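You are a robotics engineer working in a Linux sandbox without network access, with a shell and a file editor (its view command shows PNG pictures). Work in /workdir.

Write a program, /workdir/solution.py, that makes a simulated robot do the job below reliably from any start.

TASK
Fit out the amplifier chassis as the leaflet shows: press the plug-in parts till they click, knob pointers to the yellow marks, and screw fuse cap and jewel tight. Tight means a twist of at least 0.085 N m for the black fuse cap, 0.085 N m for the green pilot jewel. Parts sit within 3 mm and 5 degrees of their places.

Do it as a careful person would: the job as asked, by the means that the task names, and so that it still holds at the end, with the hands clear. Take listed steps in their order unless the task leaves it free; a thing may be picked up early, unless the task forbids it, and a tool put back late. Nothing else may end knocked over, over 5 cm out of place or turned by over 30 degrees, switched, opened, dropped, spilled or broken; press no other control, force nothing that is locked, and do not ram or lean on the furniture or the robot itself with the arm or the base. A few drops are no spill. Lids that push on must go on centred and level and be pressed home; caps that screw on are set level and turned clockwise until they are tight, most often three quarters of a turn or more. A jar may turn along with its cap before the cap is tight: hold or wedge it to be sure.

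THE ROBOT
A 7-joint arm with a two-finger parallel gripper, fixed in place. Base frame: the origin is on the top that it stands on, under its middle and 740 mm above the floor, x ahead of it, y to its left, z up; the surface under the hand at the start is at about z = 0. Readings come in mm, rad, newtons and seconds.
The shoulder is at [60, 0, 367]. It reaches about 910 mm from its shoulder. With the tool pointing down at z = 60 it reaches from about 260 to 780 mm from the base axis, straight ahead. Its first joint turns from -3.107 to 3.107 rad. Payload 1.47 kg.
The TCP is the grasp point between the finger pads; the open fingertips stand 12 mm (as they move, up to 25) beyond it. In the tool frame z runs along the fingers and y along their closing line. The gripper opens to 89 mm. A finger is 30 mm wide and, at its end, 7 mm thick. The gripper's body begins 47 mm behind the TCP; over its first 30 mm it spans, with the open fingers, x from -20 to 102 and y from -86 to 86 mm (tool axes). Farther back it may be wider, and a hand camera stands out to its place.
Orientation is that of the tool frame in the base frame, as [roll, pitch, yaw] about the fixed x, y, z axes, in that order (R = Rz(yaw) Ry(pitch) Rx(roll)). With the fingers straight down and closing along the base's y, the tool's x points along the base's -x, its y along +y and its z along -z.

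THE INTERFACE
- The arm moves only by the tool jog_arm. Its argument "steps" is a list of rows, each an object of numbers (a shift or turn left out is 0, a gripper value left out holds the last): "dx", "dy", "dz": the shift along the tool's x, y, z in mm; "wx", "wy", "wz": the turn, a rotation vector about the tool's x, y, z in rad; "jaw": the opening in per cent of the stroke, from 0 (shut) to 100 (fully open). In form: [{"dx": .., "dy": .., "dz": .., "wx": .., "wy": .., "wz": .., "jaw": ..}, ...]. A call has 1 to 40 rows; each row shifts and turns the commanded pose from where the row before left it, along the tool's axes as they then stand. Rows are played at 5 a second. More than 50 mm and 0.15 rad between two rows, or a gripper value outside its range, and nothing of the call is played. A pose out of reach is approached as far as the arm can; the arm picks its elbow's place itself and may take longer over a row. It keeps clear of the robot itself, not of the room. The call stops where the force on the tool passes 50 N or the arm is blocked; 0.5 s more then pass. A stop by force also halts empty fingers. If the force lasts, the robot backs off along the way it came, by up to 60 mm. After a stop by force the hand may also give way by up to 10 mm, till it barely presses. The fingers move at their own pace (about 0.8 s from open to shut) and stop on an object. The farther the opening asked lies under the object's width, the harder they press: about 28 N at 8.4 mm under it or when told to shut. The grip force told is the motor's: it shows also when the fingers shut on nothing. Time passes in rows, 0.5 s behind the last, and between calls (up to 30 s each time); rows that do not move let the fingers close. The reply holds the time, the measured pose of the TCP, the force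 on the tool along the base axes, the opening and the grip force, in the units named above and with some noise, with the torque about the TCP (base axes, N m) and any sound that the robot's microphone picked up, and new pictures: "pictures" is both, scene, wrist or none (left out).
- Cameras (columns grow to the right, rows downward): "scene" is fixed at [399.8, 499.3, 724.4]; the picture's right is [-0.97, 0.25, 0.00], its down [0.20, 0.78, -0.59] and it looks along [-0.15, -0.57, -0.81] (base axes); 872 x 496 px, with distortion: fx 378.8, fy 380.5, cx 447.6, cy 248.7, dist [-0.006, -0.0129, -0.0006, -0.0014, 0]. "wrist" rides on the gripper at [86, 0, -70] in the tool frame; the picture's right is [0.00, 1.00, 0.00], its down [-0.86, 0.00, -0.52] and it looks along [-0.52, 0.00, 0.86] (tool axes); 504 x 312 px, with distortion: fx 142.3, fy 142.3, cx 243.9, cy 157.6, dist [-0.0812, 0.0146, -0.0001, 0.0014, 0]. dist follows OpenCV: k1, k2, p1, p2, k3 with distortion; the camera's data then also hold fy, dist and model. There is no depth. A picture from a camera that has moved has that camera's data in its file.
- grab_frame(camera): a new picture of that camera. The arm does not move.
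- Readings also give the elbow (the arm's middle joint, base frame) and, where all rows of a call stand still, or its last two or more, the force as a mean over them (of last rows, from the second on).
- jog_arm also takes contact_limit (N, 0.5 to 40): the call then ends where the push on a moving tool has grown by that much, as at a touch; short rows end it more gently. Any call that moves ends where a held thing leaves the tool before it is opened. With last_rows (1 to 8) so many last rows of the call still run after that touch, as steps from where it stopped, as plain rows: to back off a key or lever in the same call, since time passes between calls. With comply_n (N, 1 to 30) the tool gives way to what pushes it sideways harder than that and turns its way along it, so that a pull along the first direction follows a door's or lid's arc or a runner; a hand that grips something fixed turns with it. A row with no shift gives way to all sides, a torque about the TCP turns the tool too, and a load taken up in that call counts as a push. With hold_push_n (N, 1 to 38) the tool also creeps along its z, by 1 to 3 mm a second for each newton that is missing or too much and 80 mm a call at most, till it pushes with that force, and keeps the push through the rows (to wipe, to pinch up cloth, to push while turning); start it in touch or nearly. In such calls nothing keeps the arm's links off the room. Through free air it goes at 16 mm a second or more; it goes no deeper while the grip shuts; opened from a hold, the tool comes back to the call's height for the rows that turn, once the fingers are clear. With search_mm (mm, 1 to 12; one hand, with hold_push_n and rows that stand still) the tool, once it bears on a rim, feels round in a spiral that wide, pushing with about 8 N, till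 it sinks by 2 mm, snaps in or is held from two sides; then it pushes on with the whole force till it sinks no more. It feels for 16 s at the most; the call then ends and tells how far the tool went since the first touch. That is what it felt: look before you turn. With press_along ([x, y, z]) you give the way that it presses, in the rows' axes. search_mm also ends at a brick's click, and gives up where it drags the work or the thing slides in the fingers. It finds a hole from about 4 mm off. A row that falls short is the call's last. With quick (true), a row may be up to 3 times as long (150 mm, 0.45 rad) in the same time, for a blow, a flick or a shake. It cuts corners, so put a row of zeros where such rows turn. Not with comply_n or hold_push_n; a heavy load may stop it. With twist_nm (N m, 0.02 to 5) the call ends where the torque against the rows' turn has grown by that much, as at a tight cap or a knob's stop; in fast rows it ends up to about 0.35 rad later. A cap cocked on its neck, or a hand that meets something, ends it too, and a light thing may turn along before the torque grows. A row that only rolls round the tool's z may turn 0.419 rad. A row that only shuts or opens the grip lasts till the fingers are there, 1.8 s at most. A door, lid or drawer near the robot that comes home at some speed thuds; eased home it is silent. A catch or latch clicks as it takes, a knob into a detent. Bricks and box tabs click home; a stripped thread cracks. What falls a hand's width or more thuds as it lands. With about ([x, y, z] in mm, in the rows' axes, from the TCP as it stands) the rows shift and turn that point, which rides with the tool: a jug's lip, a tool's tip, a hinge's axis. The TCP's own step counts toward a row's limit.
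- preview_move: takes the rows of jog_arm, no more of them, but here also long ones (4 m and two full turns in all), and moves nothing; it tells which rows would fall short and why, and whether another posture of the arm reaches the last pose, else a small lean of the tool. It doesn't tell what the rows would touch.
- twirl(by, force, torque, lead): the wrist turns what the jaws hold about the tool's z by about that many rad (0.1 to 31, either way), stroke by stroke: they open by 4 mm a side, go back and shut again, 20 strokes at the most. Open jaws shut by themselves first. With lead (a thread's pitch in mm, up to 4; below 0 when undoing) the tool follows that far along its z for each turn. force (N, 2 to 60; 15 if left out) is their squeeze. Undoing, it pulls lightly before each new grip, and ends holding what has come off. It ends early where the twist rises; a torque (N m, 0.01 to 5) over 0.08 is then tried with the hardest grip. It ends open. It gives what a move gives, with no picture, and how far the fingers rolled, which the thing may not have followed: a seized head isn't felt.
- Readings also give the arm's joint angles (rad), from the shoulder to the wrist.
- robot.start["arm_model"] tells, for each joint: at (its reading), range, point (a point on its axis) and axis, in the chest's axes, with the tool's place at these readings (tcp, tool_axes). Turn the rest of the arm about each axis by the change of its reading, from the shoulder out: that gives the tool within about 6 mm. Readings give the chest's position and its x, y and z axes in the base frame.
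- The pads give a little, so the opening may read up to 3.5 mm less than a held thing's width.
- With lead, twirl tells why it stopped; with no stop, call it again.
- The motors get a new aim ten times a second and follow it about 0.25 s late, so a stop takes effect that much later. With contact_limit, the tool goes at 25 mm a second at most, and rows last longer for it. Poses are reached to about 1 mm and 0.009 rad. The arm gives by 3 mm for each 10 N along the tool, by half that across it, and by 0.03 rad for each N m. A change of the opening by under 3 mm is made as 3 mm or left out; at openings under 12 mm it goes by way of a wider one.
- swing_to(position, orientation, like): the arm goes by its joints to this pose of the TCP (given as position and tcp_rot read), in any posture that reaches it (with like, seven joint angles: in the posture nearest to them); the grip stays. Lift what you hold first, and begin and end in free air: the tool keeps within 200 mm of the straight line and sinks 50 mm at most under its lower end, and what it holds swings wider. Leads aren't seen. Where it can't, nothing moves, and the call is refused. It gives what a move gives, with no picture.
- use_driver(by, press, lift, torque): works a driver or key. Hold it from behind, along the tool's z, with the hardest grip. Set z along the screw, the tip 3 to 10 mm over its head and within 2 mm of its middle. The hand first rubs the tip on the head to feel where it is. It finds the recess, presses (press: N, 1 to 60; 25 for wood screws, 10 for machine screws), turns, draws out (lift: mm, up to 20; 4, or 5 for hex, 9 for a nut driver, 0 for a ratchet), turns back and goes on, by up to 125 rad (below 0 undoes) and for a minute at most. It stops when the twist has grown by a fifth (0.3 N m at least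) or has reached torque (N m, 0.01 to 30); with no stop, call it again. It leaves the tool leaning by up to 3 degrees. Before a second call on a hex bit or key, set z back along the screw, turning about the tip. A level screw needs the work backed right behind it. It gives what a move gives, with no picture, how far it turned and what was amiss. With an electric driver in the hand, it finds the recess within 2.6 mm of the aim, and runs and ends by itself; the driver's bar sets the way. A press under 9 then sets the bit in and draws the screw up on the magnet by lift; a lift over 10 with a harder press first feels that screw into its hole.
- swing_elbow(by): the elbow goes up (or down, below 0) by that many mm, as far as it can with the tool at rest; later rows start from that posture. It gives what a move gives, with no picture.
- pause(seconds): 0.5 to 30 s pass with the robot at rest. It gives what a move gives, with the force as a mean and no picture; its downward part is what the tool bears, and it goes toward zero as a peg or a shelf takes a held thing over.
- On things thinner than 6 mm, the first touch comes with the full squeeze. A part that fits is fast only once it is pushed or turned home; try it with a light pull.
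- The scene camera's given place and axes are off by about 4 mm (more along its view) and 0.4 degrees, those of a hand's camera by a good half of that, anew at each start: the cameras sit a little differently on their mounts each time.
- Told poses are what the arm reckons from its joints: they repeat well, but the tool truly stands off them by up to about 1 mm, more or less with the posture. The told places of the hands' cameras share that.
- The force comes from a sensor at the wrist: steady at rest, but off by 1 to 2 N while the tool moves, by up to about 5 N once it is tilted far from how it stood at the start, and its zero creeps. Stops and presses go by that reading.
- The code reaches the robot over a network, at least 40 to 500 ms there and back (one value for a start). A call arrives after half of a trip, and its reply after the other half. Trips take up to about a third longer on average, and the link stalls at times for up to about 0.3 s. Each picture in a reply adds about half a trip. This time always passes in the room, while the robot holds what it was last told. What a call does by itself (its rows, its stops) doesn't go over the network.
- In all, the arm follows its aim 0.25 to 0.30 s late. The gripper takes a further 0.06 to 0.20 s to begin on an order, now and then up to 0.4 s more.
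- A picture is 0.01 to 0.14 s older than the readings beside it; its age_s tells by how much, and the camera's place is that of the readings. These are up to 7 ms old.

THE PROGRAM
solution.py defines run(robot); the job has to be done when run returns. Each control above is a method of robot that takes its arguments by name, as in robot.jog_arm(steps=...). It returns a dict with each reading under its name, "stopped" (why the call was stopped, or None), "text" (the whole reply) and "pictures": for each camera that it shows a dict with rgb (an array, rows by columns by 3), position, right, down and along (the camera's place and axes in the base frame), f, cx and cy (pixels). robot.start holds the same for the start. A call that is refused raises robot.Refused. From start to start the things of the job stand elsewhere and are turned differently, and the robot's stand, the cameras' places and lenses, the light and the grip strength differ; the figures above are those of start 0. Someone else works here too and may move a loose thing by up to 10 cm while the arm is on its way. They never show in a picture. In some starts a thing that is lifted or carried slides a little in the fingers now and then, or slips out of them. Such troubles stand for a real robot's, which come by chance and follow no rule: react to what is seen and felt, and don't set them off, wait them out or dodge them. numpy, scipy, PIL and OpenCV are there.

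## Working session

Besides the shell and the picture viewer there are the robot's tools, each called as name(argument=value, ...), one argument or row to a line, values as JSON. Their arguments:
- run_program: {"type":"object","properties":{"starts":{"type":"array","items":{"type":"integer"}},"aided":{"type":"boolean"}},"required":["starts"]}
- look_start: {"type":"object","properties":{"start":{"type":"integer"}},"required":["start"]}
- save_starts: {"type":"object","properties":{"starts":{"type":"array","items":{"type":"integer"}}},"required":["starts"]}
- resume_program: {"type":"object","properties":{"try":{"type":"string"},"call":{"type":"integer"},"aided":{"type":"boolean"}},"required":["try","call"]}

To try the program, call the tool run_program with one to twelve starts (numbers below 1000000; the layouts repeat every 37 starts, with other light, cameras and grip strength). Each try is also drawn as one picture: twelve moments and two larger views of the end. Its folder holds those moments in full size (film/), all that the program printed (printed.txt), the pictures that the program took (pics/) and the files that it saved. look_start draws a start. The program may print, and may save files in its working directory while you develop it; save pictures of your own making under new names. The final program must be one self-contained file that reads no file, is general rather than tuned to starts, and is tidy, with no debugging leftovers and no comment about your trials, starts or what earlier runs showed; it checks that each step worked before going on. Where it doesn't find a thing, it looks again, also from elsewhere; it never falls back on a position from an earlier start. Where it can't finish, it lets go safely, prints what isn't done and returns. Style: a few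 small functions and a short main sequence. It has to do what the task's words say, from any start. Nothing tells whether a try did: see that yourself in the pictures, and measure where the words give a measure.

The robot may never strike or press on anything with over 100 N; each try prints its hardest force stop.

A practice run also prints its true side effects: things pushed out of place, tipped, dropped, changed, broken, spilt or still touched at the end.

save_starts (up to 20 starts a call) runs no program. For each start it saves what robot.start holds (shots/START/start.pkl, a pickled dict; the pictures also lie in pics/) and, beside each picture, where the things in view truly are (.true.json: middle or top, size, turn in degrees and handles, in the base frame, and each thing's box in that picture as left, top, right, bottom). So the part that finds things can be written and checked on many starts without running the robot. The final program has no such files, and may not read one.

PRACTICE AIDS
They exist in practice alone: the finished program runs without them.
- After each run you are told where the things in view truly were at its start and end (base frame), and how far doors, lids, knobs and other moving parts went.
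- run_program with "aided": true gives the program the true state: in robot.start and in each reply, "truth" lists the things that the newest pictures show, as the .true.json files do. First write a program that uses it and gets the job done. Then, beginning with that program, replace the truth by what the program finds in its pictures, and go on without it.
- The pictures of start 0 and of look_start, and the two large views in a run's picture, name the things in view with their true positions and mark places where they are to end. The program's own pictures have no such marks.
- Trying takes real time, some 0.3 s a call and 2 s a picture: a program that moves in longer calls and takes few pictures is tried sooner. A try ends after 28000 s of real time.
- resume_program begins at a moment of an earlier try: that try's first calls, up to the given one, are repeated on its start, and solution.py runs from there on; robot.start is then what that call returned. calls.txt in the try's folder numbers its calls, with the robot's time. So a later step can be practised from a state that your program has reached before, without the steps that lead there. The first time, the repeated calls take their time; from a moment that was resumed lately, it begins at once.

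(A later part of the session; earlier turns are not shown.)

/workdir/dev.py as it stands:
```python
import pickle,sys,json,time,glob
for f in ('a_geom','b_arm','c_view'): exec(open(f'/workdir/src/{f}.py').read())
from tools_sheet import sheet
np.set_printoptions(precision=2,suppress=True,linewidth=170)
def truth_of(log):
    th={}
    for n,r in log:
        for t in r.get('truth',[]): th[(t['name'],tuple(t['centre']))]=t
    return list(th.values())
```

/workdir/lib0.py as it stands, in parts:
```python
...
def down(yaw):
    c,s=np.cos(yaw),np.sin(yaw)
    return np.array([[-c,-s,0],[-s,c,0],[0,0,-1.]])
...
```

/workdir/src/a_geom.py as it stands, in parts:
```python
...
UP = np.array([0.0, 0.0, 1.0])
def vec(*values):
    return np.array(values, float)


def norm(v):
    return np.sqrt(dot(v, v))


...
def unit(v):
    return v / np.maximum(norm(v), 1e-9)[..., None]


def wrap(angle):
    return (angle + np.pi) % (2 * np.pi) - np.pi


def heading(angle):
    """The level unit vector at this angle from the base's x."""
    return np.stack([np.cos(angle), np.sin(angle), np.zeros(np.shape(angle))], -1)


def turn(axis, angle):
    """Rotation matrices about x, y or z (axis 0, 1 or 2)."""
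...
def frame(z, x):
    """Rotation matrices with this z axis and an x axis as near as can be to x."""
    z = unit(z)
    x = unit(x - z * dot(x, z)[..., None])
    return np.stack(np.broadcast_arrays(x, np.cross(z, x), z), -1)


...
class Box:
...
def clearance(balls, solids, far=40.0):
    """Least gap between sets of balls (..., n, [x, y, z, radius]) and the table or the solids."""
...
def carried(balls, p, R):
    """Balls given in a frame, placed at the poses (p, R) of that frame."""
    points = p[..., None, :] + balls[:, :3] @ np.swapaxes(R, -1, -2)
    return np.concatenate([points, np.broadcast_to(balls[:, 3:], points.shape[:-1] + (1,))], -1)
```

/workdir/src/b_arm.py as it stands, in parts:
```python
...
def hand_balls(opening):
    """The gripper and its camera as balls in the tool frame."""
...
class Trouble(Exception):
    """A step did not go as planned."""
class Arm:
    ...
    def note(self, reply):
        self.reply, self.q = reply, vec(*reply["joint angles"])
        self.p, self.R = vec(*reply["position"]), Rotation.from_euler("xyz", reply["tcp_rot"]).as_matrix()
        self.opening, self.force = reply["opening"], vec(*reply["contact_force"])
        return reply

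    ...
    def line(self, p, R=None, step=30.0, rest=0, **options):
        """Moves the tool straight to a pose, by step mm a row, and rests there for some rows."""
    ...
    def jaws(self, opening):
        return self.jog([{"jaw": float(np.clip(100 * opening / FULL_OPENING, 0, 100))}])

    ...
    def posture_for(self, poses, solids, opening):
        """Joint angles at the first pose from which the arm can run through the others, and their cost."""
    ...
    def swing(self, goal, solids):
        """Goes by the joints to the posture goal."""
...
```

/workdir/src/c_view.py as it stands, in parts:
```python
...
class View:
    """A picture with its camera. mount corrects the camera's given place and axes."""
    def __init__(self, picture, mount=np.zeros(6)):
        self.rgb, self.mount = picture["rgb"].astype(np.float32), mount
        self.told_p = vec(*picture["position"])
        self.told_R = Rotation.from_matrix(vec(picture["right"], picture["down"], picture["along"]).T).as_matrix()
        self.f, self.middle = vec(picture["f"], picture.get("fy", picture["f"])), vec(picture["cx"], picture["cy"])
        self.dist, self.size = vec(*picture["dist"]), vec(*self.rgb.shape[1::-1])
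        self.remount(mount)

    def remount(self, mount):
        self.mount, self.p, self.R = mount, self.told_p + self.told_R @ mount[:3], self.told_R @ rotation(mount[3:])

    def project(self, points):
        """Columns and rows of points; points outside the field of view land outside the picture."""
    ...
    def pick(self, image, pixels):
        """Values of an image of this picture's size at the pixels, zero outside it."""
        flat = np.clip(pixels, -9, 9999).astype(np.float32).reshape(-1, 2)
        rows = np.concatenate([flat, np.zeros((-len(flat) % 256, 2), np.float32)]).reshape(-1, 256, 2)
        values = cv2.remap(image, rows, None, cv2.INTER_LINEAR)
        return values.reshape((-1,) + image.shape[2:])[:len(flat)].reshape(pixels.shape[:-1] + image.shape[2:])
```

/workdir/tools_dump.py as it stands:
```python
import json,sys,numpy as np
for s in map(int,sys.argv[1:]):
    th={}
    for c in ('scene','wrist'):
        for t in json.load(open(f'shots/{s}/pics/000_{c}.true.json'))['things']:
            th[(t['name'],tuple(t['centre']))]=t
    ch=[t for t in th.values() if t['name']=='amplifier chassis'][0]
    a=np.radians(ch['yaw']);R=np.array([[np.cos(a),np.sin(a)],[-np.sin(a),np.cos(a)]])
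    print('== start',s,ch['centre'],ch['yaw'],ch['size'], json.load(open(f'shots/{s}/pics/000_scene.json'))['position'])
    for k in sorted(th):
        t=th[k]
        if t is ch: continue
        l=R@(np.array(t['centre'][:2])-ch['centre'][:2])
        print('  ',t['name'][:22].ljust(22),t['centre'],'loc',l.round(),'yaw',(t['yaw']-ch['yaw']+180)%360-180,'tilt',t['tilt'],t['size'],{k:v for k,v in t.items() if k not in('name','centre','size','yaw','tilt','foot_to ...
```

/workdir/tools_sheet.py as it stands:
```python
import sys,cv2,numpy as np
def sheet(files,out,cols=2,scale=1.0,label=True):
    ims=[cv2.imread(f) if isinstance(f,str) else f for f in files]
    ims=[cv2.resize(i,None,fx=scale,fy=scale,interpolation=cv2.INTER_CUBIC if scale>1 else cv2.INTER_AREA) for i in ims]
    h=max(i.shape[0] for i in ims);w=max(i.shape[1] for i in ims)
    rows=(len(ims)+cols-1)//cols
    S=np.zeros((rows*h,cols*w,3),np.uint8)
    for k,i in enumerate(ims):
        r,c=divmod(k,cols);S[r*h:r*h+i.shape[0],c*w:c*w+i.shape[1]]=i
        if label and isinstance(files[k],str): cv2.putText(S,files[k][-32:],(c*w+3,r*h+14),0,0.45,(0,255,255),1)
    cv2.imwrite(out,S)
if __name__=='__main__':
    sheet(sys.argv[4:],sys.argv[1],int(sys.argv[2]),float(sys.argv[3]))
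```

View /workdir/v/a.png

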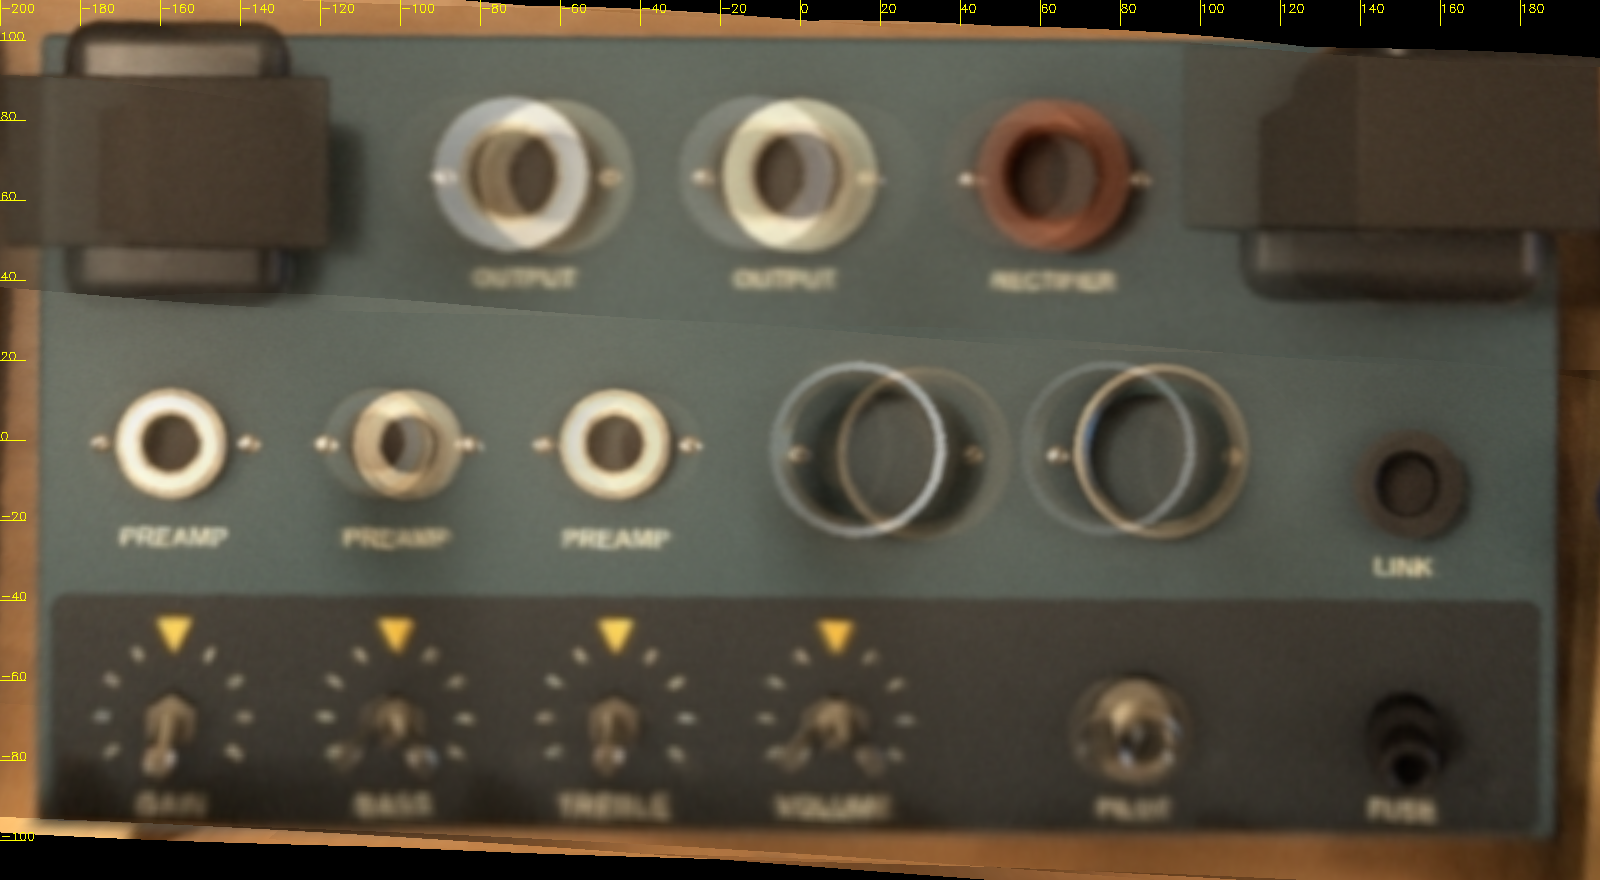

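```bash
cd /workdir; cat > m3.py <<'E'
from dev import *
STEP=.5
def ring(ri,ro): return lambda x,y:((np.hypot(x,y)>ri)&(np.hypot(x,y)<ro)),ro+3,ro+3
def bar(w,h): return lambda x,y:((abs(x)<w/2)&(abs(y)<h/2)),w/2+3,h/2+3
tri=(lambda x,y:((y<3)&(abs(x)<(y+6)/2)),7.5,7.5)
L=[]
for x in(-157,-102,-47): L+=[('pre',(x,-1,57),ring(6.5,13)),('lpre',(x,-24.5,50),bar(27,4.5))]
for x in(-68,-2): L+=[('out',(x,66,62),ring(10,17.5)),('lout',(x,40,50),bar(26,4.5))]
L+=[('rect',(63,66,62),ring(10,17.5)),('lrect',(63,40,50),bar(31,4.5)),('llink',(151,-32,50),bar(14,4.5))]
for x in(21,86): L+=[('clamp',(x,-3,68),ring(15.7,18.5))]
for x in(-157,-102,-47,8): L+=[('tri',(x,-48,50),tri)]
for x,w in((-157,17),(-102,19),(-47,28),(8,29),(84,18),(151,17)): L+=[('lab',(x,-92,50),bar(w,4.5))]
def spot(v,c,Rc,shape,reach,red=False):
    f,a,b=shape; n=int(reach/STEP)
    xs=np.arange(-int(a/STEP)-n,int(a/STEP)+n+1)*STEP; ys=np.arange(-int(b/STEP)-n,int(b/STEP)+n+1)*STEP
    X,Y=np.meshgrid(xs,ys); P=c+np.stack([X,Y,0*X],-1)@Rc.T; uv=v.project(P)
    if uv.min()<1 or uv[...,0].max()>502 or uv[...,1].max()>182: return None
    mmpx=STEP/min(norm(uv[0,1]-uv[0,0]),norm(uv[1,0]-uv[0,0]))
    if mmpx>2.2: return None
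    im=v.pick(v.rgb,uv); g=im[...,0]-im[...,1] if red else im[...,0]
    t=cv2.GaussianBlur(f(X,Y).astype(np.float32),(0,0),.8*mmpx/STEP)[n:-n,n:-n]
    s=cv2.matchTemplate(np.ascontiguousarray(g),t,cv2.TM_CCOEFF_NORMED)
    i,j=np.unravel_index(s.argmax(),s.shape)
    if not(0<i<2*n and 0<j<2*n) or s[i,j]<.75: return None
    d=lambda a,b,c:(a-c)/2/(a-2*b+c)
    return v.project(c+Rc@vec(j-n+d(*s[i,j-1:j+2]),i-n+d(*s[i-1:i+2,j]),0)*STEP),s[i,j]
def solve(log,M,free):
    T=[t for t in truth_of(log) if 'chassis' in t['name']][0]
    V=[View(r['pictures']['wrist']) for n,r in log if n!='start']
    x=np.r_[T['centre'][:2],np.radians(T['yaw']),np.zeros(6),np.zeros(M.size*free)]; x0=x.copy()
    def W(x): return vec(*x[:2],0)+(M+(x[9:].reshape(-1,3) if free else 0))@turn(2,x[2]).T
    for it,reach in enumerate((7,4,3)):
        for v in V: v.remount(x[3:9])
        obs=[]
        for a,v in enumerate(V):
            for k,(nm,c,sh) in enumerate(L):
                o=spot(v,W(x)[k],turn(2,x[2]),sh,reach,nm=='rect')
                if o: obs.append((a,k,*o[0],o[1]))
        obs=np.array(obs); A=obs[:,0].astype(int);K=obs[:,1].astype(int)
        def res(x):
            P=W(x);r=np.zeros((len(obs),2))
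            for a,v in enumerate(V):
                v.remount(x[3:9]); r[A==a]=v.project(P[K[A==a]])-obs[A==a,2:4]
            return np.r_[r.ravel(),x[3:6]*.1,x[6:9]*50,x[9:]*.03]
        s=least_squares(res,x,loss='soft_l1',f_scale=.3,x_scale='jac'); x=s.x
    r=s.fun[:2*len(obs)].reshape(-1,2)
    return x,x0,r,K,A,W
if __name__=='__main__':
  M=np.array([c for n,c,s in L],float); out=[]
  for s in range(12):
    log=pickle.load(open(f'runs/011_start{s}/log.pkl','rb'))
    x,x0,r,K,A,W=solve(log,M,1)
    print(s,len(K),'rms',np.sqrt((r**2).mean()).round(2),np.median(norm(r)).round(2),'d',x[:2]-x0[:2],np.degrees(x[2]-x0[2]).round(2),'mount',x[3:6],np.degrees(x[6:9]))
    D=x[9:].reshape(-1,3).copy(); D[np.bincount(K,minlength=len(L))<2]=np.nan; out.append(D)
  out=np.array(out)
  for k,(n,c,s) in enumerate(L): print(n,c+np.nanmedian(out[:,k],0),np.nanstd(out[:,k],0),np.isfinite(out[:,k,0]).sum())
E
time python3 m3.py
```

```text
0 81 rms 0.13 0.09 d [-1.26  0.61] 0.51 mount [-0.53 -0.53 -1.77] [ 0.15 -0.13 -0.11]
1 68 rms 0.13 0.07 d [-2.12 -1.84] -0.06 mount [ 0.06 -0.59 -0.46] [ 0.13 -0.06  0.02]
2 77 rms 0.15 0.11 d [-1.77  1.05] 0.27 mount [ 0.84  3.05 -0.6 ] [ 0.23 -0.2  -0.15]
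3 88 rms 0.14 0.15 d [-0.34  0.78] -0.03 mount [ 1.16 -0.66 -0.28] [ 0.21 -0.19  0.17]
4 60 rms 0.15 0.12 d [-1.14 -0.75] 0.33 mount [1.12 0.24 2.71] [-0.28 -0.    0.14]
5 63 rms 0.13 0.06 d [-0.41 -2.27] 0.18 mount [0.96 1.6  5.54] [-0.11 -0.19 -0.08]
6 60 rms 0.12 0.08 d [-0.45  0.3 ] 0.04 mount [0.06 0.78 0.48] [-0.15  0.02 -0.17]
7 62 rms 0.12 0.09 d [ 0.25 -0.67] 0.26 mount [0.8  0.34 1.86] [-0.06  0.13  0.07]
8 97 rms 0.13 0.11 d [-1.69 -2.09] 0.12 mount [-0.14  0.34  1.52] [0.09 0.07 0.09]
9 61 rms 0.08 0.06 d [ 0.24 -0.4 ] 0.2 mount [ 1.38 -0.09  2.69] [-0.12  0.01 -0.26]
10 73 rms 0.09 0.1 d [ 0.09 -0.46] 0.35 mount [ 1.49  2.63 -3.73] [-0.2   0.14  0.27]
11 65 rms 0.09 0.08 d [-0.34 -0.36] 0.16 mount [ 0.48 -0.65  1.02] [-0.16  0.15  0.17]
pre [-156.12   -1.41   58.53] [0.29 0.15 1.18] 12
lpre [-156.83  -24.29   51.21] [0.22 0.14 0.96] 12
pre [-101.11   -1.6    58.01] [0.13 0.13 1.16] 12
lpre [-101.63  -24.48   51.16] [0.15 0.13 1.06] 12
pre [-46.06  -1.76  57.81] [0.15 0.1  1.14] 12
lpre [-46.61 -24.71  51.03] [0.17 0.15 1.  ] 12
out [-68.74  65.19  63.73] [0.1  0.17 1.2 ] 10
lout [-69.36  40.33  51.18] [0.22 0.25 1.11] 12
out [-3.85 65.02 63.5 ] [0.34 0.36 1.4 ] 11
lout [-4.62 40.06 51.26] [0.19 0.2  0.91] 12
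rect [63.24 64.64 63.02] [0.14 0.33 1.39] 12
lrect [62.77 39.71 50.78] [0.18 0.15 0.88] 12
llink [150.39 -31.91  51.35] [0.41 0.15 0.99] 12
clamp [21.07 -4.07 64.83] [0.07 0.15 0.95] 12
clamp [85.93 -4.3  64.92] [0.12 0.11 0.93] 12
tri [-156.3   -47.27   51.18] [0.19 0.15 1.  ] 12
tri [-101.21  -47.49   51.72] [0.12 0.15 1.13] 12
tri [-46.1  -47.85  50.67] [0.11 0.16 1.  ] 12
tri [  8.9  -47.98  51.24] [0.09 0.08 0.83] 12
lab [-156.58  -90.42   50.87] [0.1  0.02 0.61] 4
lab [-101.79  -90.68   50.9 ] [0.11 0.21 1.05] 9
lab [-46.43 -90.77  51.67] [0.24 0.69 1.58] 9
lab [  8.65 -91.19  51.17] [0.41 0.37 0.98] 8
lab [ 83.15 -91.41  50.69] [0.36 0.27 0.89] 12
lab [150.18 -91.54  51.45] [0.3  0.2  0.92] 11
real	0m24.480s
user	0m43.533s
sys	0m0.126s
```

```bash
cd /workdir; cat > m4.py <<'E'
from dev import *
for s in range(12):
    log=pickle.load(open(f'runs/011_start{s}/log.pkl','rb'))
    T=truth_of(log); d={}
    for t in T: d.setdefault(t['name'],[]).append(t)
    sh=lambda n:''.join(w[:3] for w in n.split()[-2:])
    print(s,' '.join(sh(n)+':'+','.join(f"{t['tilt']}@{t['centre'][2]:.0f}" for t in v) for n,v in sorted(d.items()) if 'chas' not in n and 'block' not in n and 'leaf' not in n and 'cloth' not in n))
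seen={}
for s in range(12):
    for t in truth_of(pickle.load(open(f'runs/011_start{s}/log.pkl','rb'))): seen[t['name']]=t
for t in seen.values(): print(t)
E
python3 m4.py
```

```text
0 outval:0@53,0@53 filcap:0@49,0@49 recval:86@18 poikno:0@28,0@28,180@10,99@12 preval:90@11,0@41,0@41 scrcan:90@14,90@32,91@32 carfus:0@21
1 outval:0@53,0@53 filcap:0@49,0@31 recval:86@18 poikno:0@28,0@28,0@10,0@28 preval:90@10,0@41,0@41 scrcan:90@14,0@50,0@50 carfus:0@21
2 outval:0@53,0@53 filcap:0@49,0@31 recval:86@18 poikno:0@28,0@28,0@28,0@10 preval:90@11,0@41,90@11 linplu:0@24 scrcan:89@32,90@32,122@28 carfus:0@21
3 outval:0@53,0@53 filcap:0@49,0@31 recval:0@56 poikno:0@28,0@28,0@10 preval:0@41,0@41,0@41 scrcan:90@14,90@32,0@50 carfus:0@21
4 outval:90@16,0@53 filcap:0@49,0@31 recval:0@56 poikno:0@28,0@28,0@10,99@12 preval:90@11,90@11,0@41 scrcan:90@14,0@50,0@50 carfus:0@21
5 outval:90@16,0@53 filcap:0@49,0@49 recval:86@18 poikno:0@28,0@28,99@12 preval:90@11,0@41,90@11 scrcan:90@14,0@50,90@32 carfus:0@21
6 outval:0@53,0@53 filcap:0@49,0@31 recval:86@18 poikno:0@28,0@28,0@10 preval:90@11,0@41,0@41 scrcan:90@14,0@50,0@50 carfus:0@21
7 outval:90@16,0@53 filcap:0@49,0@31 recval:86@18 poikno:0@28,0@28,0@10 preval:90@11,0@41,0@41 scrcan:90@14,0@50,0@50 carfus:0@21
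8 outval:0@53,0@53 filcap:0@49,0@31 recval:86@18 poikno:0@28,0@28,0@10 preval:90@11,0@41,0@41 scrcan:90@14,0@50,0@50 carfus:0@21
9 outval:0@53,0@53 filcap:0@49,0@31 recval:86@18 poikno:0@28,0@28,0@10,0@10 preval:90@11,0@41,90@11 scrcan:90@14,90@14,90@32 carfus:0@21
10 outval:0@53,0@53 filcap:0@49,0@31 recval:86@18 poikno:0@28,0@28,0@10 preval:90@11,0@41,0@41 scrcan:90@14,0@50,90@14 carfus:0@21
11 outval:0@53,0@53 filcap:0@49,0@31 recval:86@18 poikno:0@28,0@28,99@12,0@10 preval:90@11,0@41,0@41 scrcan:90@14,89@32,90@14 carfus:0@21
{'name': 'amplifier chassis', 'centre': [270.0, 230.0, 51.0], 'size': [380.0, 200.0, 102.0], 'yaw': -90.0, 'tilt': 0, 'foot_top_z': [0.0, 102.0]}
{'name': 'blue filter capacitor', 'centre': [354.0, -236.0, 31.0], 'size': [30.0, 30.0, 62.0], 'yaw': -14.0, 'tilt': 0, 'foot_top_z': [0.0, 62.0]}
{'name': 'black-based output valve', 'centre': [382.0, -80.0, 53.0], 'size': [32.0, 32.0, 93.0], 'yaw': -90.0, 'tilt': 0, 'foot_top_z': [6.0, 99.0]}
{'name': 'brown-based rectifier valve', 'centre': [257.0, -238.0, 18.0], 'size': [38.0, 38.0, 99.0], 'yaw': -164.0, 'tilt': 86, 'foot_top_z': [-7.0, 44.0]}
{'name': 'preamp valve', 'centre': [318.0, 483.0, 41.0], 'size': [21.0, 21.0, 59.0], 'yaw': -90.0, 'tilt': 0, 'foot_top_z': [11.0, 70.0]}
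{'name': 'screening can', 'centre': [405.0, 403.0, 14.0], 'size': [29.0, 29.0, 64.0], 'yaw': -31.0, 'tilt': 90, 'foot_top_z': [-2.0, 31.0]}
{'name': 'cream pointer knob', 'centre': [153.0, 641.0, 10.0], 'size': [28.0, 28.0, 19.0], 'yaw': 83.0, 'tilt': 0, 'foot_top_z': [0.0, 19.0]}
{'name': 'white cartridge fuse', 'centre': [197.0, -23.0, 21.0], 'size': [6.0, 6.0, 32.0], 'yaw': -90.0, 'tilt': 0, 'foot_top_z': [5.0, 37.0]}
{'name': 'red link plug', 'centre': [130.0, -233.0, 24.0], 'size': [24.0, 24.0, 25.0], 'yaw': -135.0, 'tilt': 0, 'foot_top_z': [11.0, 36.0]}
```

```bash
cd /workdir; python3 tools_dump.py 3 5 6 7 8 10| grep -E "knob|start"; python3 - <<'E'
import pickle,cv2
from tools_sheet import sheet
ims=[]
for s in (3,6,7):
    l=pickle.load(open(f'runs/011_start{s}/log.pkl','rb'))
    ims+=[r['pictures']['wrist']['rgb'][:260,:,::-1].copy() for n,r in l if n in('top','side-1_0','side-1_1')]
sheet(ims[:12],'v/a.png',3,1.2)
E
```

```text
== start 3 [346.0, -110.0, 51.0] -133.0 [380.0, 200.0, 102.0] [399.8, -649.1, 583.6]
   cream pointer knob     [488.0, 124.0, 28.0] loc [-268.  -56.] yaw -22.0 tilt 0 [28.0, 28.0, 19.0] 
   cream pointer knob     [530.0, 309.0, 10.0] loc [-432. -151.] yaw -130.0 tilt 0 [28.0, 28.0, 19.0] 
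   cream pointer knob     [569.0, 205.0, 28.0] loc [-382.  -52.] yaw 33.0 tilt 0 [28.0, 28.0, 19.0] 
== start 5 [270.0, 180.0, 51.0] -90.0 [380.0, 200.0, 102.0] [400.2, 499.7, 564.2]
   cream pointer knob     [115.0, 550.0, 12.0] loc [-370. -155.] yaw 80.0 tilt 99 [28.0, 28.0, 19.0] 
   cream pointer knob     [244.0, 422.0, 28.0] loc [-242.  -26.] yaw -166.0 tilt 0 [28.0, 28.0, 19.0] 
   cream pointer knob     [257.0, 547.0, 28.0] loc [-367.  -13.] yaw 35.0 tilt 0 [28.0, 28.0, 19.0] 
== start 6 [312.0, 175.0, 51.0] -87.0 [380.0, 200.0, 102.0] [50.5, 499.8, 743.3]
   cream pointer knob     [125.0, 554.0, 10.0] loc [-388. -167.] yaw 15.0 tilt 0 [28.0, 28.0, 19.0] 
   cream pointer knob     [215.0, 489.0, 28.0] loc [-319.  -80.] yaw 40.0 tilt 0 [28.0, 28.0, 19.0] 
   cream pointer knob     [257.0, 547.0, 28.0] loc [-374.  -35.] yaw 32.0 tilt 0 [28.0, 28.0, 19.0] 
== start 7 [270.0, 280.0, 51.0] -90.0 [380.0, 200.0, 102.0] [399.5, 649.7, 724.3]
   cream pointer knob     [139.0, 637.0, 10.0] loc [-357. -131.] yaw 83.0 tilt 0 [28.0, 28.0, 19.0] 
   cream pointer knob     [257.0, 533.0, 28.0] loc [-253.  -13.] yaw -20.0 tilt 0 [28.0, 28.0, 19.0] 
   cream pointer knob     [257.0, 647.0, 28.0] loc [-367.  -13.] yaw 35.0 tilt 0 [28.0, 28.0, 19.0] 
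== start 8 [292.0, 72.0, 51.0] -95.0 [380.0, 200.0, 102.0] [220.6, -499.4, 743.4]
   cream pointer knob     [115.0, 404.0, 10.0] loc [-315. -205.] yaw -90.0 tilt 0 [28.0, 28.0, 19.0] 
   cream pointer knob     [253.0, 309.0, 28.0] loc [-233.  -60.] yaw 22.0 tilt 0 [28.0, 28.0, 19.0] 
   cream pointer knob     [257.0, 447.0, 28.0] loc [-371.  -68.] yaw 40.0 tilt 0 [28.0, 28.0, 19.0] 
== start 10 [245.0, 175.0, 51.0] -95.0 [380.0, 200.0, 102.0] [50.8, 500.0, 724.4]
   cream pointer knob     [101.0, 444.0, 10.0] loc [-255. -167.] yaw 46.0 tilt 0 [28.0, 28.0, 19.0] 
   cream pointer knob     [177.0, 408.0, 28.0] loc [-226.  -88.] yaw 65.0 tilt 0 [28.0, 28.0, 19.0] 
   cream pointer knob     [257.0, 547.0, 28.0] loc [-372.  -20.] yaw 40.0 tilt 0 [28.0, 28.0, 19.0] 
```

View /workdir/v/a.png

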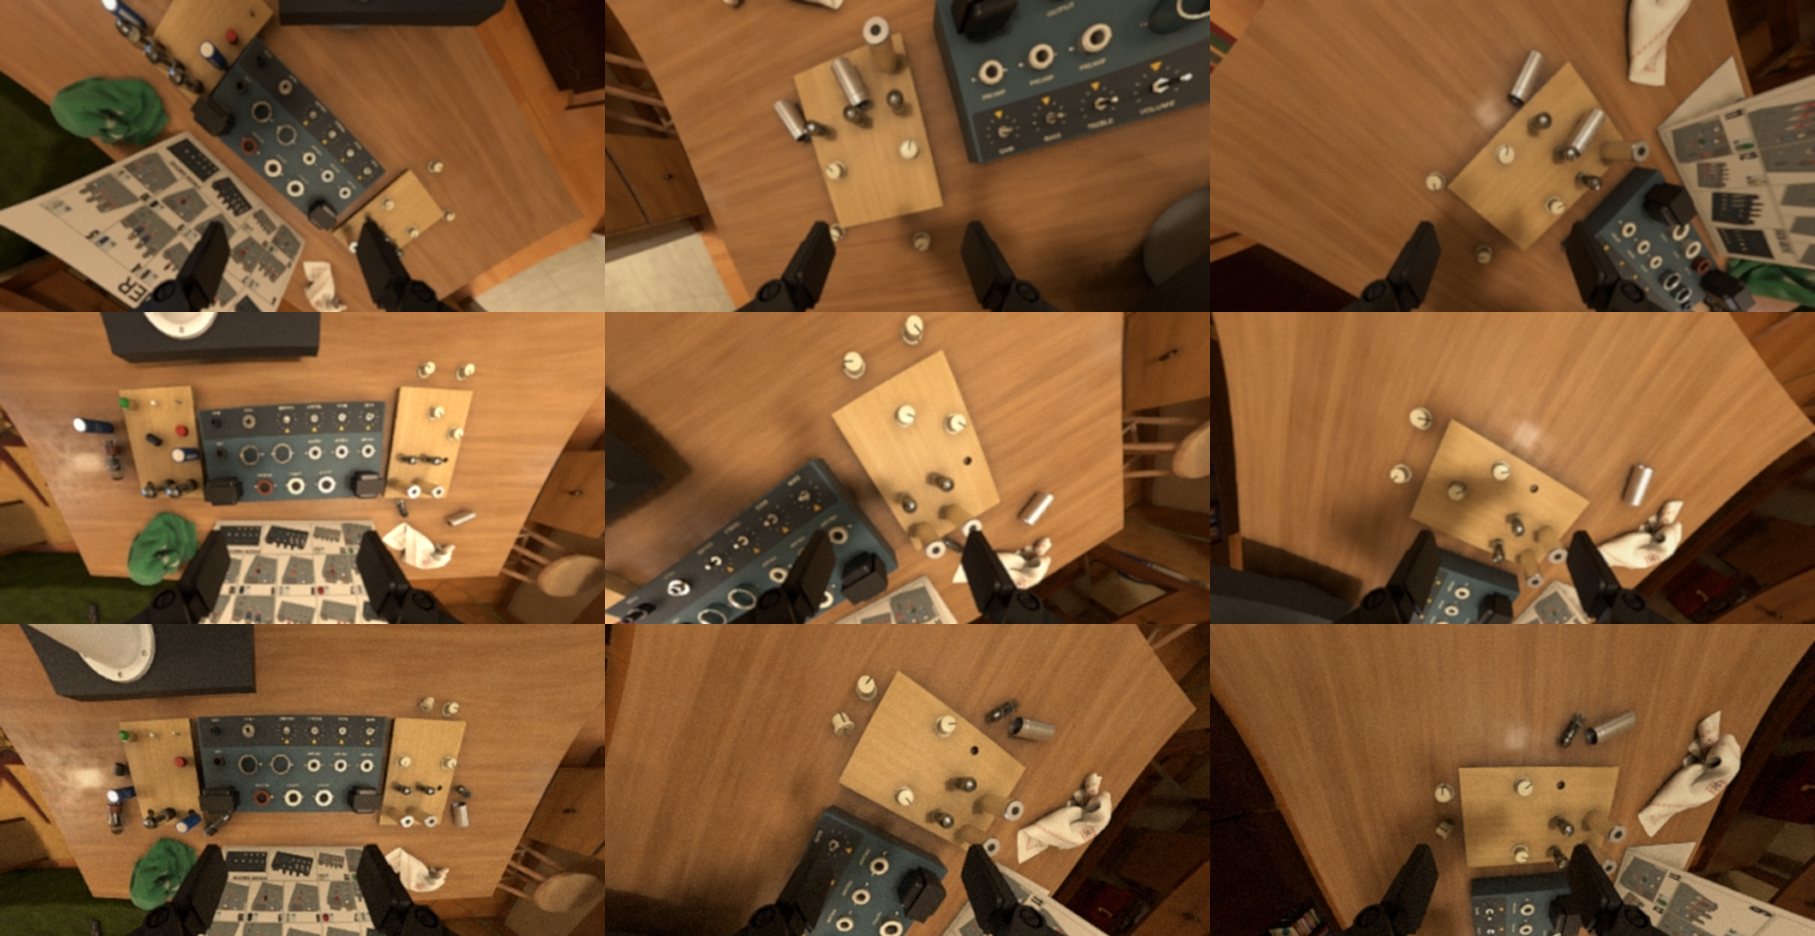

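```bash
cd /workdir; cat > src/d_chassis.py <<'E'

# ---------------------------------------------------------------- the chassis

DECK = 50.0
PREAMPS = [(-155, -2), (-100, -2), (-45, -2)]
OUTPUTS, RECTIFIER = [(-68, 65), (-3, 65)], (64, 65)
CLAMPS, LINK = [(22, -4), (87, -4)], (152, -10)
SHAFTS, PILOT, FUSE = [(-155, -70), (-100, -70), (-45, -70), (10, -70)], (85, -70), (152, -70)


def ring(inner, outer):
    return lambda x, y: np.abs(np.hypot(x, y) - (inner + outer) / 2) < (outer - inner) / 2, outer + 3, outer + 3


def word(width):
    return lambda x, y: (np.abs(x) < width / 2) & (np.abs(y) < 2.25), width / 2 + 3, 5.25


ARROW = lambda x, y: (y < 3) & (np.abs(x) < (y + 6) / 2), 7.5, 7.5
MARKS = ([(vec(x, y, DECK + 7), ring(6.5, 13)) for x, y in PREAMPS]
         + [(vec(x, y, DECK + 12.3), ring(10, 17.5)) for x, y in OUTPUTS]
         + [(vec(x, y, DECK + 13.8), ring(15.7, 18.5)) for x, y in CLAMPS]
         + [(vec(x, y + 22.05, DECK), ARROW) for x, y in SHAFTS]
         + [(vec(x - 0.55, y - below, DECK), word(width)) for (x, y), below, width in zip(
             PREAMPS + OUTPUTS + [RECTIFIER, LINK] + SHAFTS + [PILOT, FUSE],
             [22.9] * 3 + [24.95] * 3 + [21.3] + [21.05] * 6, (27, 27, 27, 26, 26, 31, 14, 17, 19, 28, 29, 18, 17))])


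class Place:
    """A level frame on the table."""

    def __init__(self, x, y, yaw):
        self.pose, self.R = vec(x, y, yaw), turn(2, yaw)

    def at(self, *local):
        return self.put(vec(*local))

    def put(self, points):
        return vec(*self.pose[:2], 0) + points @ self.R.T

    def take(self, points):
        return (points - vec(*self.pose[:2], 0)) @ self.R


def plan_view(view, place, xs, ys, z):
    """The pixels that show a level sheet of points, x to the right and y down."""
    return view.project(place.put(np.stack(np.broadcast_arrays(xs, ys[:, None], z), -1)))


def rough_chassis(view):
    """The chassis' place from a picture taken high above it, and how well it matches there."""
    def traits(rgb):
        total = rgb.sum(-1) + 30
        return np.dstack([np.clip((rgb[..., 2] - rgb[..., 0]) / total + 0.12, -0.1, 0.1) * 5,
                          np.log(total) / 2]).astype(np.float32)

    drawing = np.full((64, 112, 3), (170, 110, 60), np.float32)
    x, y = np.meshgrid(4.0 * np.arange(112) - 222, 4.0 * np.arange(64) - 126)
    drawing[(np.abs(x) < 190) & (np.abs(y) < 100)] = (70, 80, 75)
    drawing[(np.abs(x) < 186) & (np.abs(y + 70) < 30) | (np.abs(np.abs(x) - 152) < 30) & (np.abs(y - 66) < 32)] = 45
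    for centre, (inside, _, _) in MARKS[:5]:
        drawing[inside(x - centre[0], y - centre[1])] = (220, 205, 180)
    steps, best = np.arange(-520, 520, 4.0), (-1, None)
    for yaw in np.radians(np.arange(0, 180, 2.5)):
        sheet = Place(*view.p[:2], yaw)
        seen = traits(view.pick(view.rgb, plan_view(view, sheet, steps, steps, DECK + 4)))
        for flip in (0, 1):
            match = cv2.matchTemplate(seen, traits(np.rot90(drawing, 2 * flip)), cv2.TM_CCOEFF_NORMED)
            row, column = np.unravel_index(match.argmax(), match.shape)
            if match.max() > best[0]:
                best = match.max(), Place(*sheet.at(steps[column] + 222, steps[row] + 126, 0)[:2], yaw + flip * np.pi)
    return best[::-1]


def sight_mark(view, place, mark, reach):
    """The pixel at which a mark shows within reach mm of where it is expected, or None."""
    (centre, (inside, half_x, half_y)), n = mark, int(2 * reach)
    xs, ys = (np.arange(-int(2 * half) - n, int(2 * half) + n + 1) / 2 for half in (half_x, half_y))
    pixels = plan_view(view, place, centre[0] + xs, centre[1] + ys, centre[2])
    blur = 0.8 / min(norm(pixels[0, 1] - pixels[0, 0]), norm(pixels[1, 0] - pixels[0, 0]))
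    if blur > 3.6 or view.pick(view.clear, pixels[n:-n, n:-n]).min() < 1:
        return None
    pattern = cv2.GaussianBlur(inside(*np.meshgrid(xs, ys)).astype(np.float32), (0, 0), blur)[n:-n, n:-n]
    match = cv2.matchTemplate(view.pick(view.rgb, pixels)[..., 0].copy(), pattern, cv2.TM_CCOEFF_NORMED)
    row, column = np.unravel_index(match.argmax(), match.shape)
    if not (0 < row < 2 * n and 0 < column < 2 * n and match.max() > 0.78):
        return None
    peak = [i - n + (a - c) / (a - 2 * b + c) / 2
            for i, (a, b, c) in ((column, match[row, column - 1:column + 2]), (row, match[row - 1:row + 2, column]))]
    return view.project(place.put(centre + vec(*peak, 0) / 2))


def fit_chassis(views, place, reaches=(4, 2.5), calibrate=False):
    """The chassis' place from its marks, with the camera's mount if asked, and the number of marks that agree."""
    guess, mount, start = place.pose, views[0].mount, place.pose
    for reach in reaches:
        sights = [[(mark[0], pixel) for mark in MARKS
                   if (pixel := sight_mark(view, Place(*guess), mark, reach)) is not None] for view in views]
        if sum(map(len, sights)) < 3:
            return place, 0

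        def misses(x):
            for view in views:
                view.remount(x[3:] if calibrate else mount)
            miss = [view.project(Place(*x[:3]).put(np.array([s[0] for s in seen]))) - [s[1] for s in seen]
                    for view, seen in zip(views, sights) if seen]
            return np.r_[(x[:3] - start) * (0.01, 0.01, 3), x[3:] * vec(0.1, 0.1, 0.1, 50, 50, 50)[:len(x) - 3],
                         np.concatenate(miss).ravel()]

        fit = least_squares(misses, np.r_[guess, views[0].mount] if calibrate else guess, loss="cauchy", f_scale=0.5,
                            x_scale="jac")
        guess, miss = fit.x[:3], misses(fit.x)[len(fit.x):].reshape(-1, 2)
    return Place(*guess), int((norm(miss) < 0.8).sum())
E
python3 - <<'E'
s=open('/workdir/src/c_view.py').read()
s=s.replace('''        self.remount(mount)

''','''        self.clear = np.ones(self.rgb.shape[:2], np.float32)
        self.remount(mount)

''',1)
s+='''
    def outline(self, points):
        """A mask of the pixels that the hull of the points covers."""
        mask = np.zeros(self.clear.shape, np.uint8)
        ahead = points[(points - self.p) @ self.R[:, 2] > 8]
        if len(ahead) > 2:
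            cv2.fillConvexPoly(mask, cv2.convexHull(np.clip(self.project(ahead), -3000, 3000).astype(np.int32)), 1)
        return mask > 0

    def hide(self, balls):
        """Marks what these balls cover as not to be trusted."""
        for ball in balls[(balls[:, :3] - self.p) @ self.R[:, 2] > balls[:, 3]]:
            sight = frame(ball[:3] - self.p, self.R[:, 0])
            self.clear[self.outline(ball[:3] + (ball[3] + 2) * heading(np.arange(10) * np.pi / 5) @ sight.T)] = 0
'''
open('/workdir/src/c_view.py','w').write(s)
E
sed -i "s/'c_view')/'c_view','d_chassis')/" dev.py
cat >> dev.py <<'E'
CAM_P=vec(86,0,-70); CAM_R=np.array([[0,1,0],[-.857,0,-.515],[-.515,0,.857]]).T
def wview(pic,opening=88.9,mount=np.zeros(6)):
    v=View(pic,mount); R=v.told_R@CAM_R.T; p=v.told_p-R@CAM_P
    v.hide(carried(hand_balls(opening),p,R)); return v
E
cat > m5.py <<'E'
from dev import *
for s in range(12):
    log=pickle.load(open(f'runs/011_start{s}/log.pkl','rb'))
    T=[t for t in truth_of(log) if 'chassis' in t['name']][0]; t0=time.time()
    V=[wview(r['pictures']['wrist']) for n,r in log if n!='start']; t1=time.time()
    pl,sc=rough_chassis(V[0]); t2=time.time(); d=lambda p:(p.pose[:2]-T['centre'][:2],np.degrees(wrap(p.pose[2]-np.radians(T['yaw']))).round(1))
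    p2,n=fit_chassis(V,pl,(9,4,2.5),True); t3=time.time()
    one=np.array([np.r_[fit_chassis([v],p2)[0].pose-p2.pose] for v,(nm,_) in zip(V,log[1:]) if 'chas' in nm])
    print(s,round(sc,2),*d(pl),n,*d(p2),V[0].mount[:3],np.degrees(V[0].mount[3:]),np.abs(one).max(0)*(1,1,57),np.round([t1-t0,t2-t1,t3-t2],1))
im=V[3].rgb.copy(); im[V[3].clear<1]+=60; cv2.imwrite('v/a.png',im[...,::-1])
E
python3 m5.py
```

```text
0 0.82 [2.87 1.86] 1.0 117 [-0.54  1.2 ] 0.3 [-0.42 -0.9  -1.1 ] [ 0.1  -0.15 -0.11] [0.24 0.21 0.03] [0.2 1.  0.5]
1 0.79 [1.77 1.44] 0.5 98 [-2.05 -0.73] -0.3 [ 0.19 -1.45  1.08] [ 0.03 -0.1   0.02] [0.12 0.12 0.01] [0.2 1.  0.4]
2 0.76 [-0.26  2.99] 0.0 95 [-1.04  1.81] 0.1 [ 0.65  3.   -0.17] [ 0.26 -0.14 -0.12] [0.21 0.1  0.03] [0.2 0.9 0.4]
3 0.76 [4.57 0.31] 0.5 124 [0.35 1.44] -0.2 [ 0.9  -1.06  1.7 ] [ 0.25 -0.11  0.23] [0.16 0.21 0.04] [0.2 0.9 0.5]
4 0.8 [-2.2  1. ] 0.0 101 [-0.91  0.22] 0.0 [ 1.33 -0.33  5.29] [-0.24 -0.06  0.16] [0.16 0.31 0.05] [0.2 0.9 0.5]
5 0.8 [-1.5 -3.6] 0.0 99 [-0.51 -1.4 ] -0.0 [0.88 1.57 5.31] [-0.12 -0.16 -0.09] [0.1  0.33 0.04] [0.2 0.9 0.5]
6 0.81 [-1.1   1.68] -0.5 91 [-0.65  1.21] -0.2 [0.24 0.26 2.02] [-0.17 -0.02 -0.18] [0.12 0.35 0.03] [0.2 0.9 0.5]
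7 0.79 [ 2.6 -1.4] 0.0 101 [0.5  0.27] -0.0 [ 1.03 -0.59  4.27] [-0.14  0.09  0.06] [0.11 0.14 0.01] [0.2 0.9 0.5]
8 0.84 [-1.94 -3.26] 0.0 121 [-1.58 -1.13] -0.1 [-0.05 -0.1   1.85] [0.   0.07 0.07] [0.1  0.12 0.02] [0.2 0.9 0.5]
9 0.79 [-0.5  1.7] 0.0 97 [0.26 0.65] 0.0 [ 1.6  -0.51  3.53] [-0.16 -0.04 -0.28] [0.08 0.3  0.07] [0.2 0.9 0.5]
10 0.73 [-1.24 -1.76] 0.0 112 [0.22 0.49] 0.1 [ 1.44  1.92 -2.15] [-0.28  0.15  0.31] [0.23 0.13 0.03] [0.2 0.9 0.5]
11 0.8 [-0.5 -1.9] 0.0 110 [-0.28  0.66] -0.0 [ 0.29 -0.53  0.26] [-0.17  0.22  0.14] [0.14 0.07 0.02] [0.2 0.9 0.5][ WARN:0@20.463] global loadsave.cpp:1063 imwrite_ Unsupported depth image for selected encoder is fallbacked to CV_8U.
```

View /workdir/v/a.png

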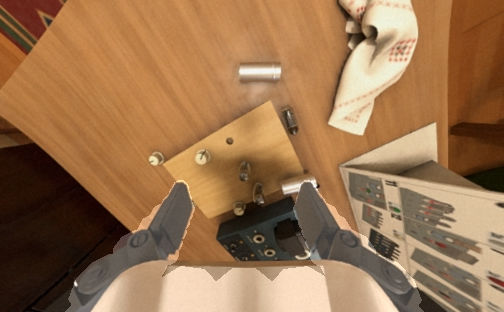

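```bash
cd /workdir; cat > explib.py <<'E'

import pickle,time,json
np.set_printoptions(precision=1,suppress=True,linewidth=170)
CAM_P=vec(86,0,-70); CAM_R=np.array([[0,1,0],[-.857,0,-.515],[-.515,0,.857]]).T
def look_poses(C,T,off=np.radians(16)):
    d=unit(T-C); out=[]
    for a in np.arange(12)*np.pi/6:
        F=frame(d,heading(a)); R=F@turn(1,off)
        out.append((C-R@CAM_P,R))
    return out
def down(yaw): return frame(-UP,heading(yaw))
class X:
    def __init__(s,robot):
        s.robot=robot; s.arm=Arm(robot); s.mount=np.zeros(6); s.log=[]; s.solids=[]; s.ch=None
    def shot(s,name=''):
        r=s.robot.grab_frame(camera='wrist'); s.log.append((name,dict(r,tool=(s.arm.p,s.arm.R,s.arm.opening),mount=s.mount)))
        v=View(r['pictures']['wrist'],s.mount); v.hide(carried(hand_balls(s.arm.opening),s.arm.p,s.arm.R)); return v
    def look(s,C,T,name='',pick=None):
        c=[]; arm=s.arm
        for p,R in look_poses(C,T):
            if pick is not None and (R[:,0]@pick)<.75: continue
            if clearance(carried(hand_balls(arm.opening),p,R),s.solids)<5: continue
            q,cost=arm.posture_for([(p,R)],s.solids,arm.opening)
            if q is not None: c.append((cost,len(c),q))
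        for cost,_,q in sorted(c)[:3]:
            try: arm.swing(q,s.solids)
            except Trouble as e: continue
            return s.shot(name)
        print(name,'no view',len(c))
    def calibrate(s):
        s.solids=[Box((330,100,50),(200,500,55))]
        V=[s.look(vec(330,80,430),vec(335,80,0),'top')]
        ch,_=rough_chassis(V[0]); W=ch.at
        s.solids=[Box(W(0,0,55),(560,250,55),ch.R),Box(W(0,330,140),(240,160,140),ch.R)]
        for k,(x,y,d) in enumerate(((-110,0,(0,1,0)),(-70,0,(0,-1,0)),(40,0,(1,0,0)),(90,0,(0,1,0)))):
            V.append(s.look(W(x,y,235),W(x*.9,y,50),f'chassis{k}',ch.R@vec(*d)))
        V=[v for v in V if v]
        s.ch,n=fit_chassis(V,ch,(9,4,2.5),True); s.mount=V[0].mount
        print('chassis',s.ch.pose.round(4).tolist(),n,s.mount.round(4).tolist())
    def setup(s,pose,mount):
        s.ch=Place(*pose); s.mount=vec(*mount); W=s.ch.at
        s.solids=[Box(W(0,0,70),(560,250,75),s.ch.R),Box(W(0,330,140),(240,160,140),s.ch.R)]
    def over(s,p,yaws,h=None,lift=None):
        """swing to above p with the tool down, in a posture that can reach p"""
        c=[]
        for y in yaws:
            R=down(y); top=vec(p[0],p[1],h or 190)
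            q,cost=s.arm.posture_for([(top,R),((top+p)/2,R),(p,R)],[],s.arm.opening)
            if q is not None: c.append((cost,len(c),q))
        for cost,_,q in sorted(c):
            try: s.arm.swing(q,s.solids); break
            except Trouble as e: print(e)
        else: raise Trouble('no way over')
        y=np.arctan2(s.arm.R[1,0],s.arm.R[0,0]); s.R=down(min(yaws,key=lambda a:abs(wrap(a-y)))); return s.R
    def say(s,tag):
        r=s.arm.reply; l=s.ch.take(s.arm.p)
        print(tag,l,'F',s.arm.force,'T',np.round(r['ft_torque'],2).tolist(),'op',r['opening'],r['grasp_force'],r['stopped'] or '',{k:v for k,v in r.items() if k not in KNOWN} or '')
    def save(s): pickle.dump(s.log,open('log.pkl','wb'))
KNOWN={'stopped','text','clock','position','tcp_rot','contact_force','ft_torque','opening','grasp_force','joint angles','elbow','chest position','chest axes','truth','pictures'}
E
cat > mk.sh <<'E'
#!/bin/bash
cd /workdir; cat src/a_geom.py src/b_arm.py src/c_view.py src/d_chassis.py explib.py $1 > solution.py; python3 -m py_compile solution.py
E
chmod +x mk.sh
cat > exp2.py <<'E'
def run(robot):
    x=X(robot); arm=x.arm; x.calibrate(); W=x.ch.at; yaw=x.ch.pose[2]
    arm.jaws(0); x.say('shut')
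    ys=[yaw+np.pi/2,yaw-np.pi/2]
    for name,p in (('table',W(0,-135,0)),('deck',W(-20,28,50)),('out ring',W(-3,65,62)),('pre ring',W(-100,-2+0,57)),('shaft',W(-100,-70,70)),('pilot',W(85,-70,70)),('fuse',W(152,-70,70)),('link',W(152,-10,60))):
        try:
            R=x.over(p+UP*20,ys)
            arm.line(p+UP*(25+14),R,rest=1)
            arm.line(p+UP*(25-16),R,step=1.0,contact_limit=3)
            if name=='table': print(arm.reply['text'])
            arm.note(robot.pause(seconds=0.5))
            print(name,'z at zero force',round(arm.p[2]+arm.force[2]*.3-24.25,2),arm.p[2],arm.force)
            arm.line(vec(*arm.p[:2],190),R,step=45)
        except Trouble as e: print(name,e)
    x.save()
E
./mk.sh exp2.py
```

```text
(no output)
```

run_program(
  starts=[6],
)

```text
start 6: the program ran to its end; ended at 109 s after 52 calls; force stops 0; side effects: none; picture: runs/012_start6/film.png
truly, at the start (base frame, mm): amplifier chassis middle [312.0, 175.0, 51.0], turned -87.0 degrees; blue filter capacitor middle [308.0, -56.0, 49.0], turned -33.0 degrees; blue filter capacitor middle [240.0, -281.0, 31.0], turned 150.0 degrees; white cartridge fuse middle [197.0, -73.0, 21.0], turned -90.0 degrees; black-based output valve middle [382.0, -73.0, 53.0], turned -90.0 degrees; black-based output valve middle [382.0, -130.0, 53.0], turned -90.0 degrees; brown-based rectifier valve middle [320.0, -272.0, 18.0], turned -113.0 degrees; preamp valve middle [449.0, 465.0, 11.0], turned 29.0 degrees; screening can middle [476.0, 641.0, 14.0], turned 26.0 degrees; preamp valve middle [318.0, 490.0, 41.0], turned -90.0 degrees; screening can middle [382.0, 490.0, 50.0], turned -90.0 degrees; preamp valve middle [318.0, 433.0, 41.0], turned -90.0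 degrees; screening can middle [382.0, 433.0, 50.0], turned -90.0 degrees; cream pointer knob middle [257.0, 547.0, 28.0], turned -55.0 degrees; cream pointer knob middle [215.0, 489.0, 28.0], turned -47.0 degrees; cream pointer knob middle [125.0, 554.0, 10.0], turned -72.0 degrees
truly, at the end (base frame, mm): amplifier chassis middle [312.0, 175.0, 51.0], turned -87.0 degrees; blue filter capacitor middle [308.0, -56.0, 49.0], turned -33.0 degrees; blue filter capacitor middle [240.0, -281.0, 31.0], turned 150.0 degrees; white cartridge fuse middle [197.0, -73.0, 21.0], turned -90.0 degrees; black-based output valve middle [382.0, -73.0, 53.0], turned -90.0 degrees; black-based output valve middle [382.0, -130.0, 53.0], turned -90.0 degrees; brown-based rectifier valve middle [320.0, -272.0, 18.0], turned -113.0 degrees; preamp valve middle [449.0, 465.0, 11.0], turned 29.0 degrees; screening can middle [476.0, 641.0, 14.0], turned 26.0 degrees; preamp valve middle [318.0, 490.0, 41.0], turned -90.0 degrees; screening can middle [382.0, 490.0, 50.0], turned -90.0 degrees; preamp valve middle [318.0, 433.0, 41.0], turned -90.0 degrees; screening can middle [382.0, 433.0, 50.0], turned -90.0 degrees; cream pointer knob middle [257.0, 547.0, 28.0], turned -55.0 degrees; cream pointer knob middle [215.0, 489.0, 28.0], turned -47.0 degrees; cream pointer knob middle [125.0, 554.0, 10.0], turned -72.0 degrees
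chassis [311.1713, 176.1319, 4.7616] 72 [0.1924, 0.2675, 2.0526, -0.0032, -0.0004, -0.0035]
shut [ 52.8 -51.3 145.5] F [-0.1  0.1  0.1] T [-0.03, -0.03, 0.01] op 0.0 21.2  {'mean force': [-0.11, 0.12, 0.09], "joints allow a turn about the tool's z of": [4.014, -1.92]}
table no way over
deck z at zero force 52.24 76.4 [-0.1  0.   0.3]
out ring z at zero force 65.21 89.4 [-0.2  0.1  0.2]
pre ring z at zero force 60.4 84.5 [-0.2  0.   0.5]
shaft z at zero force 69.34 93.5 [-0.3 -0.1  0.3]
pilot z at zero force 63.4 87.5 [-0.3 -0.2  0.5]
fuse z at zero force 70.3 94.4 [-0.2 -0.1  0.5]
link z at zero force 60.3 84.4 [-0.3  0.   0.5]
```

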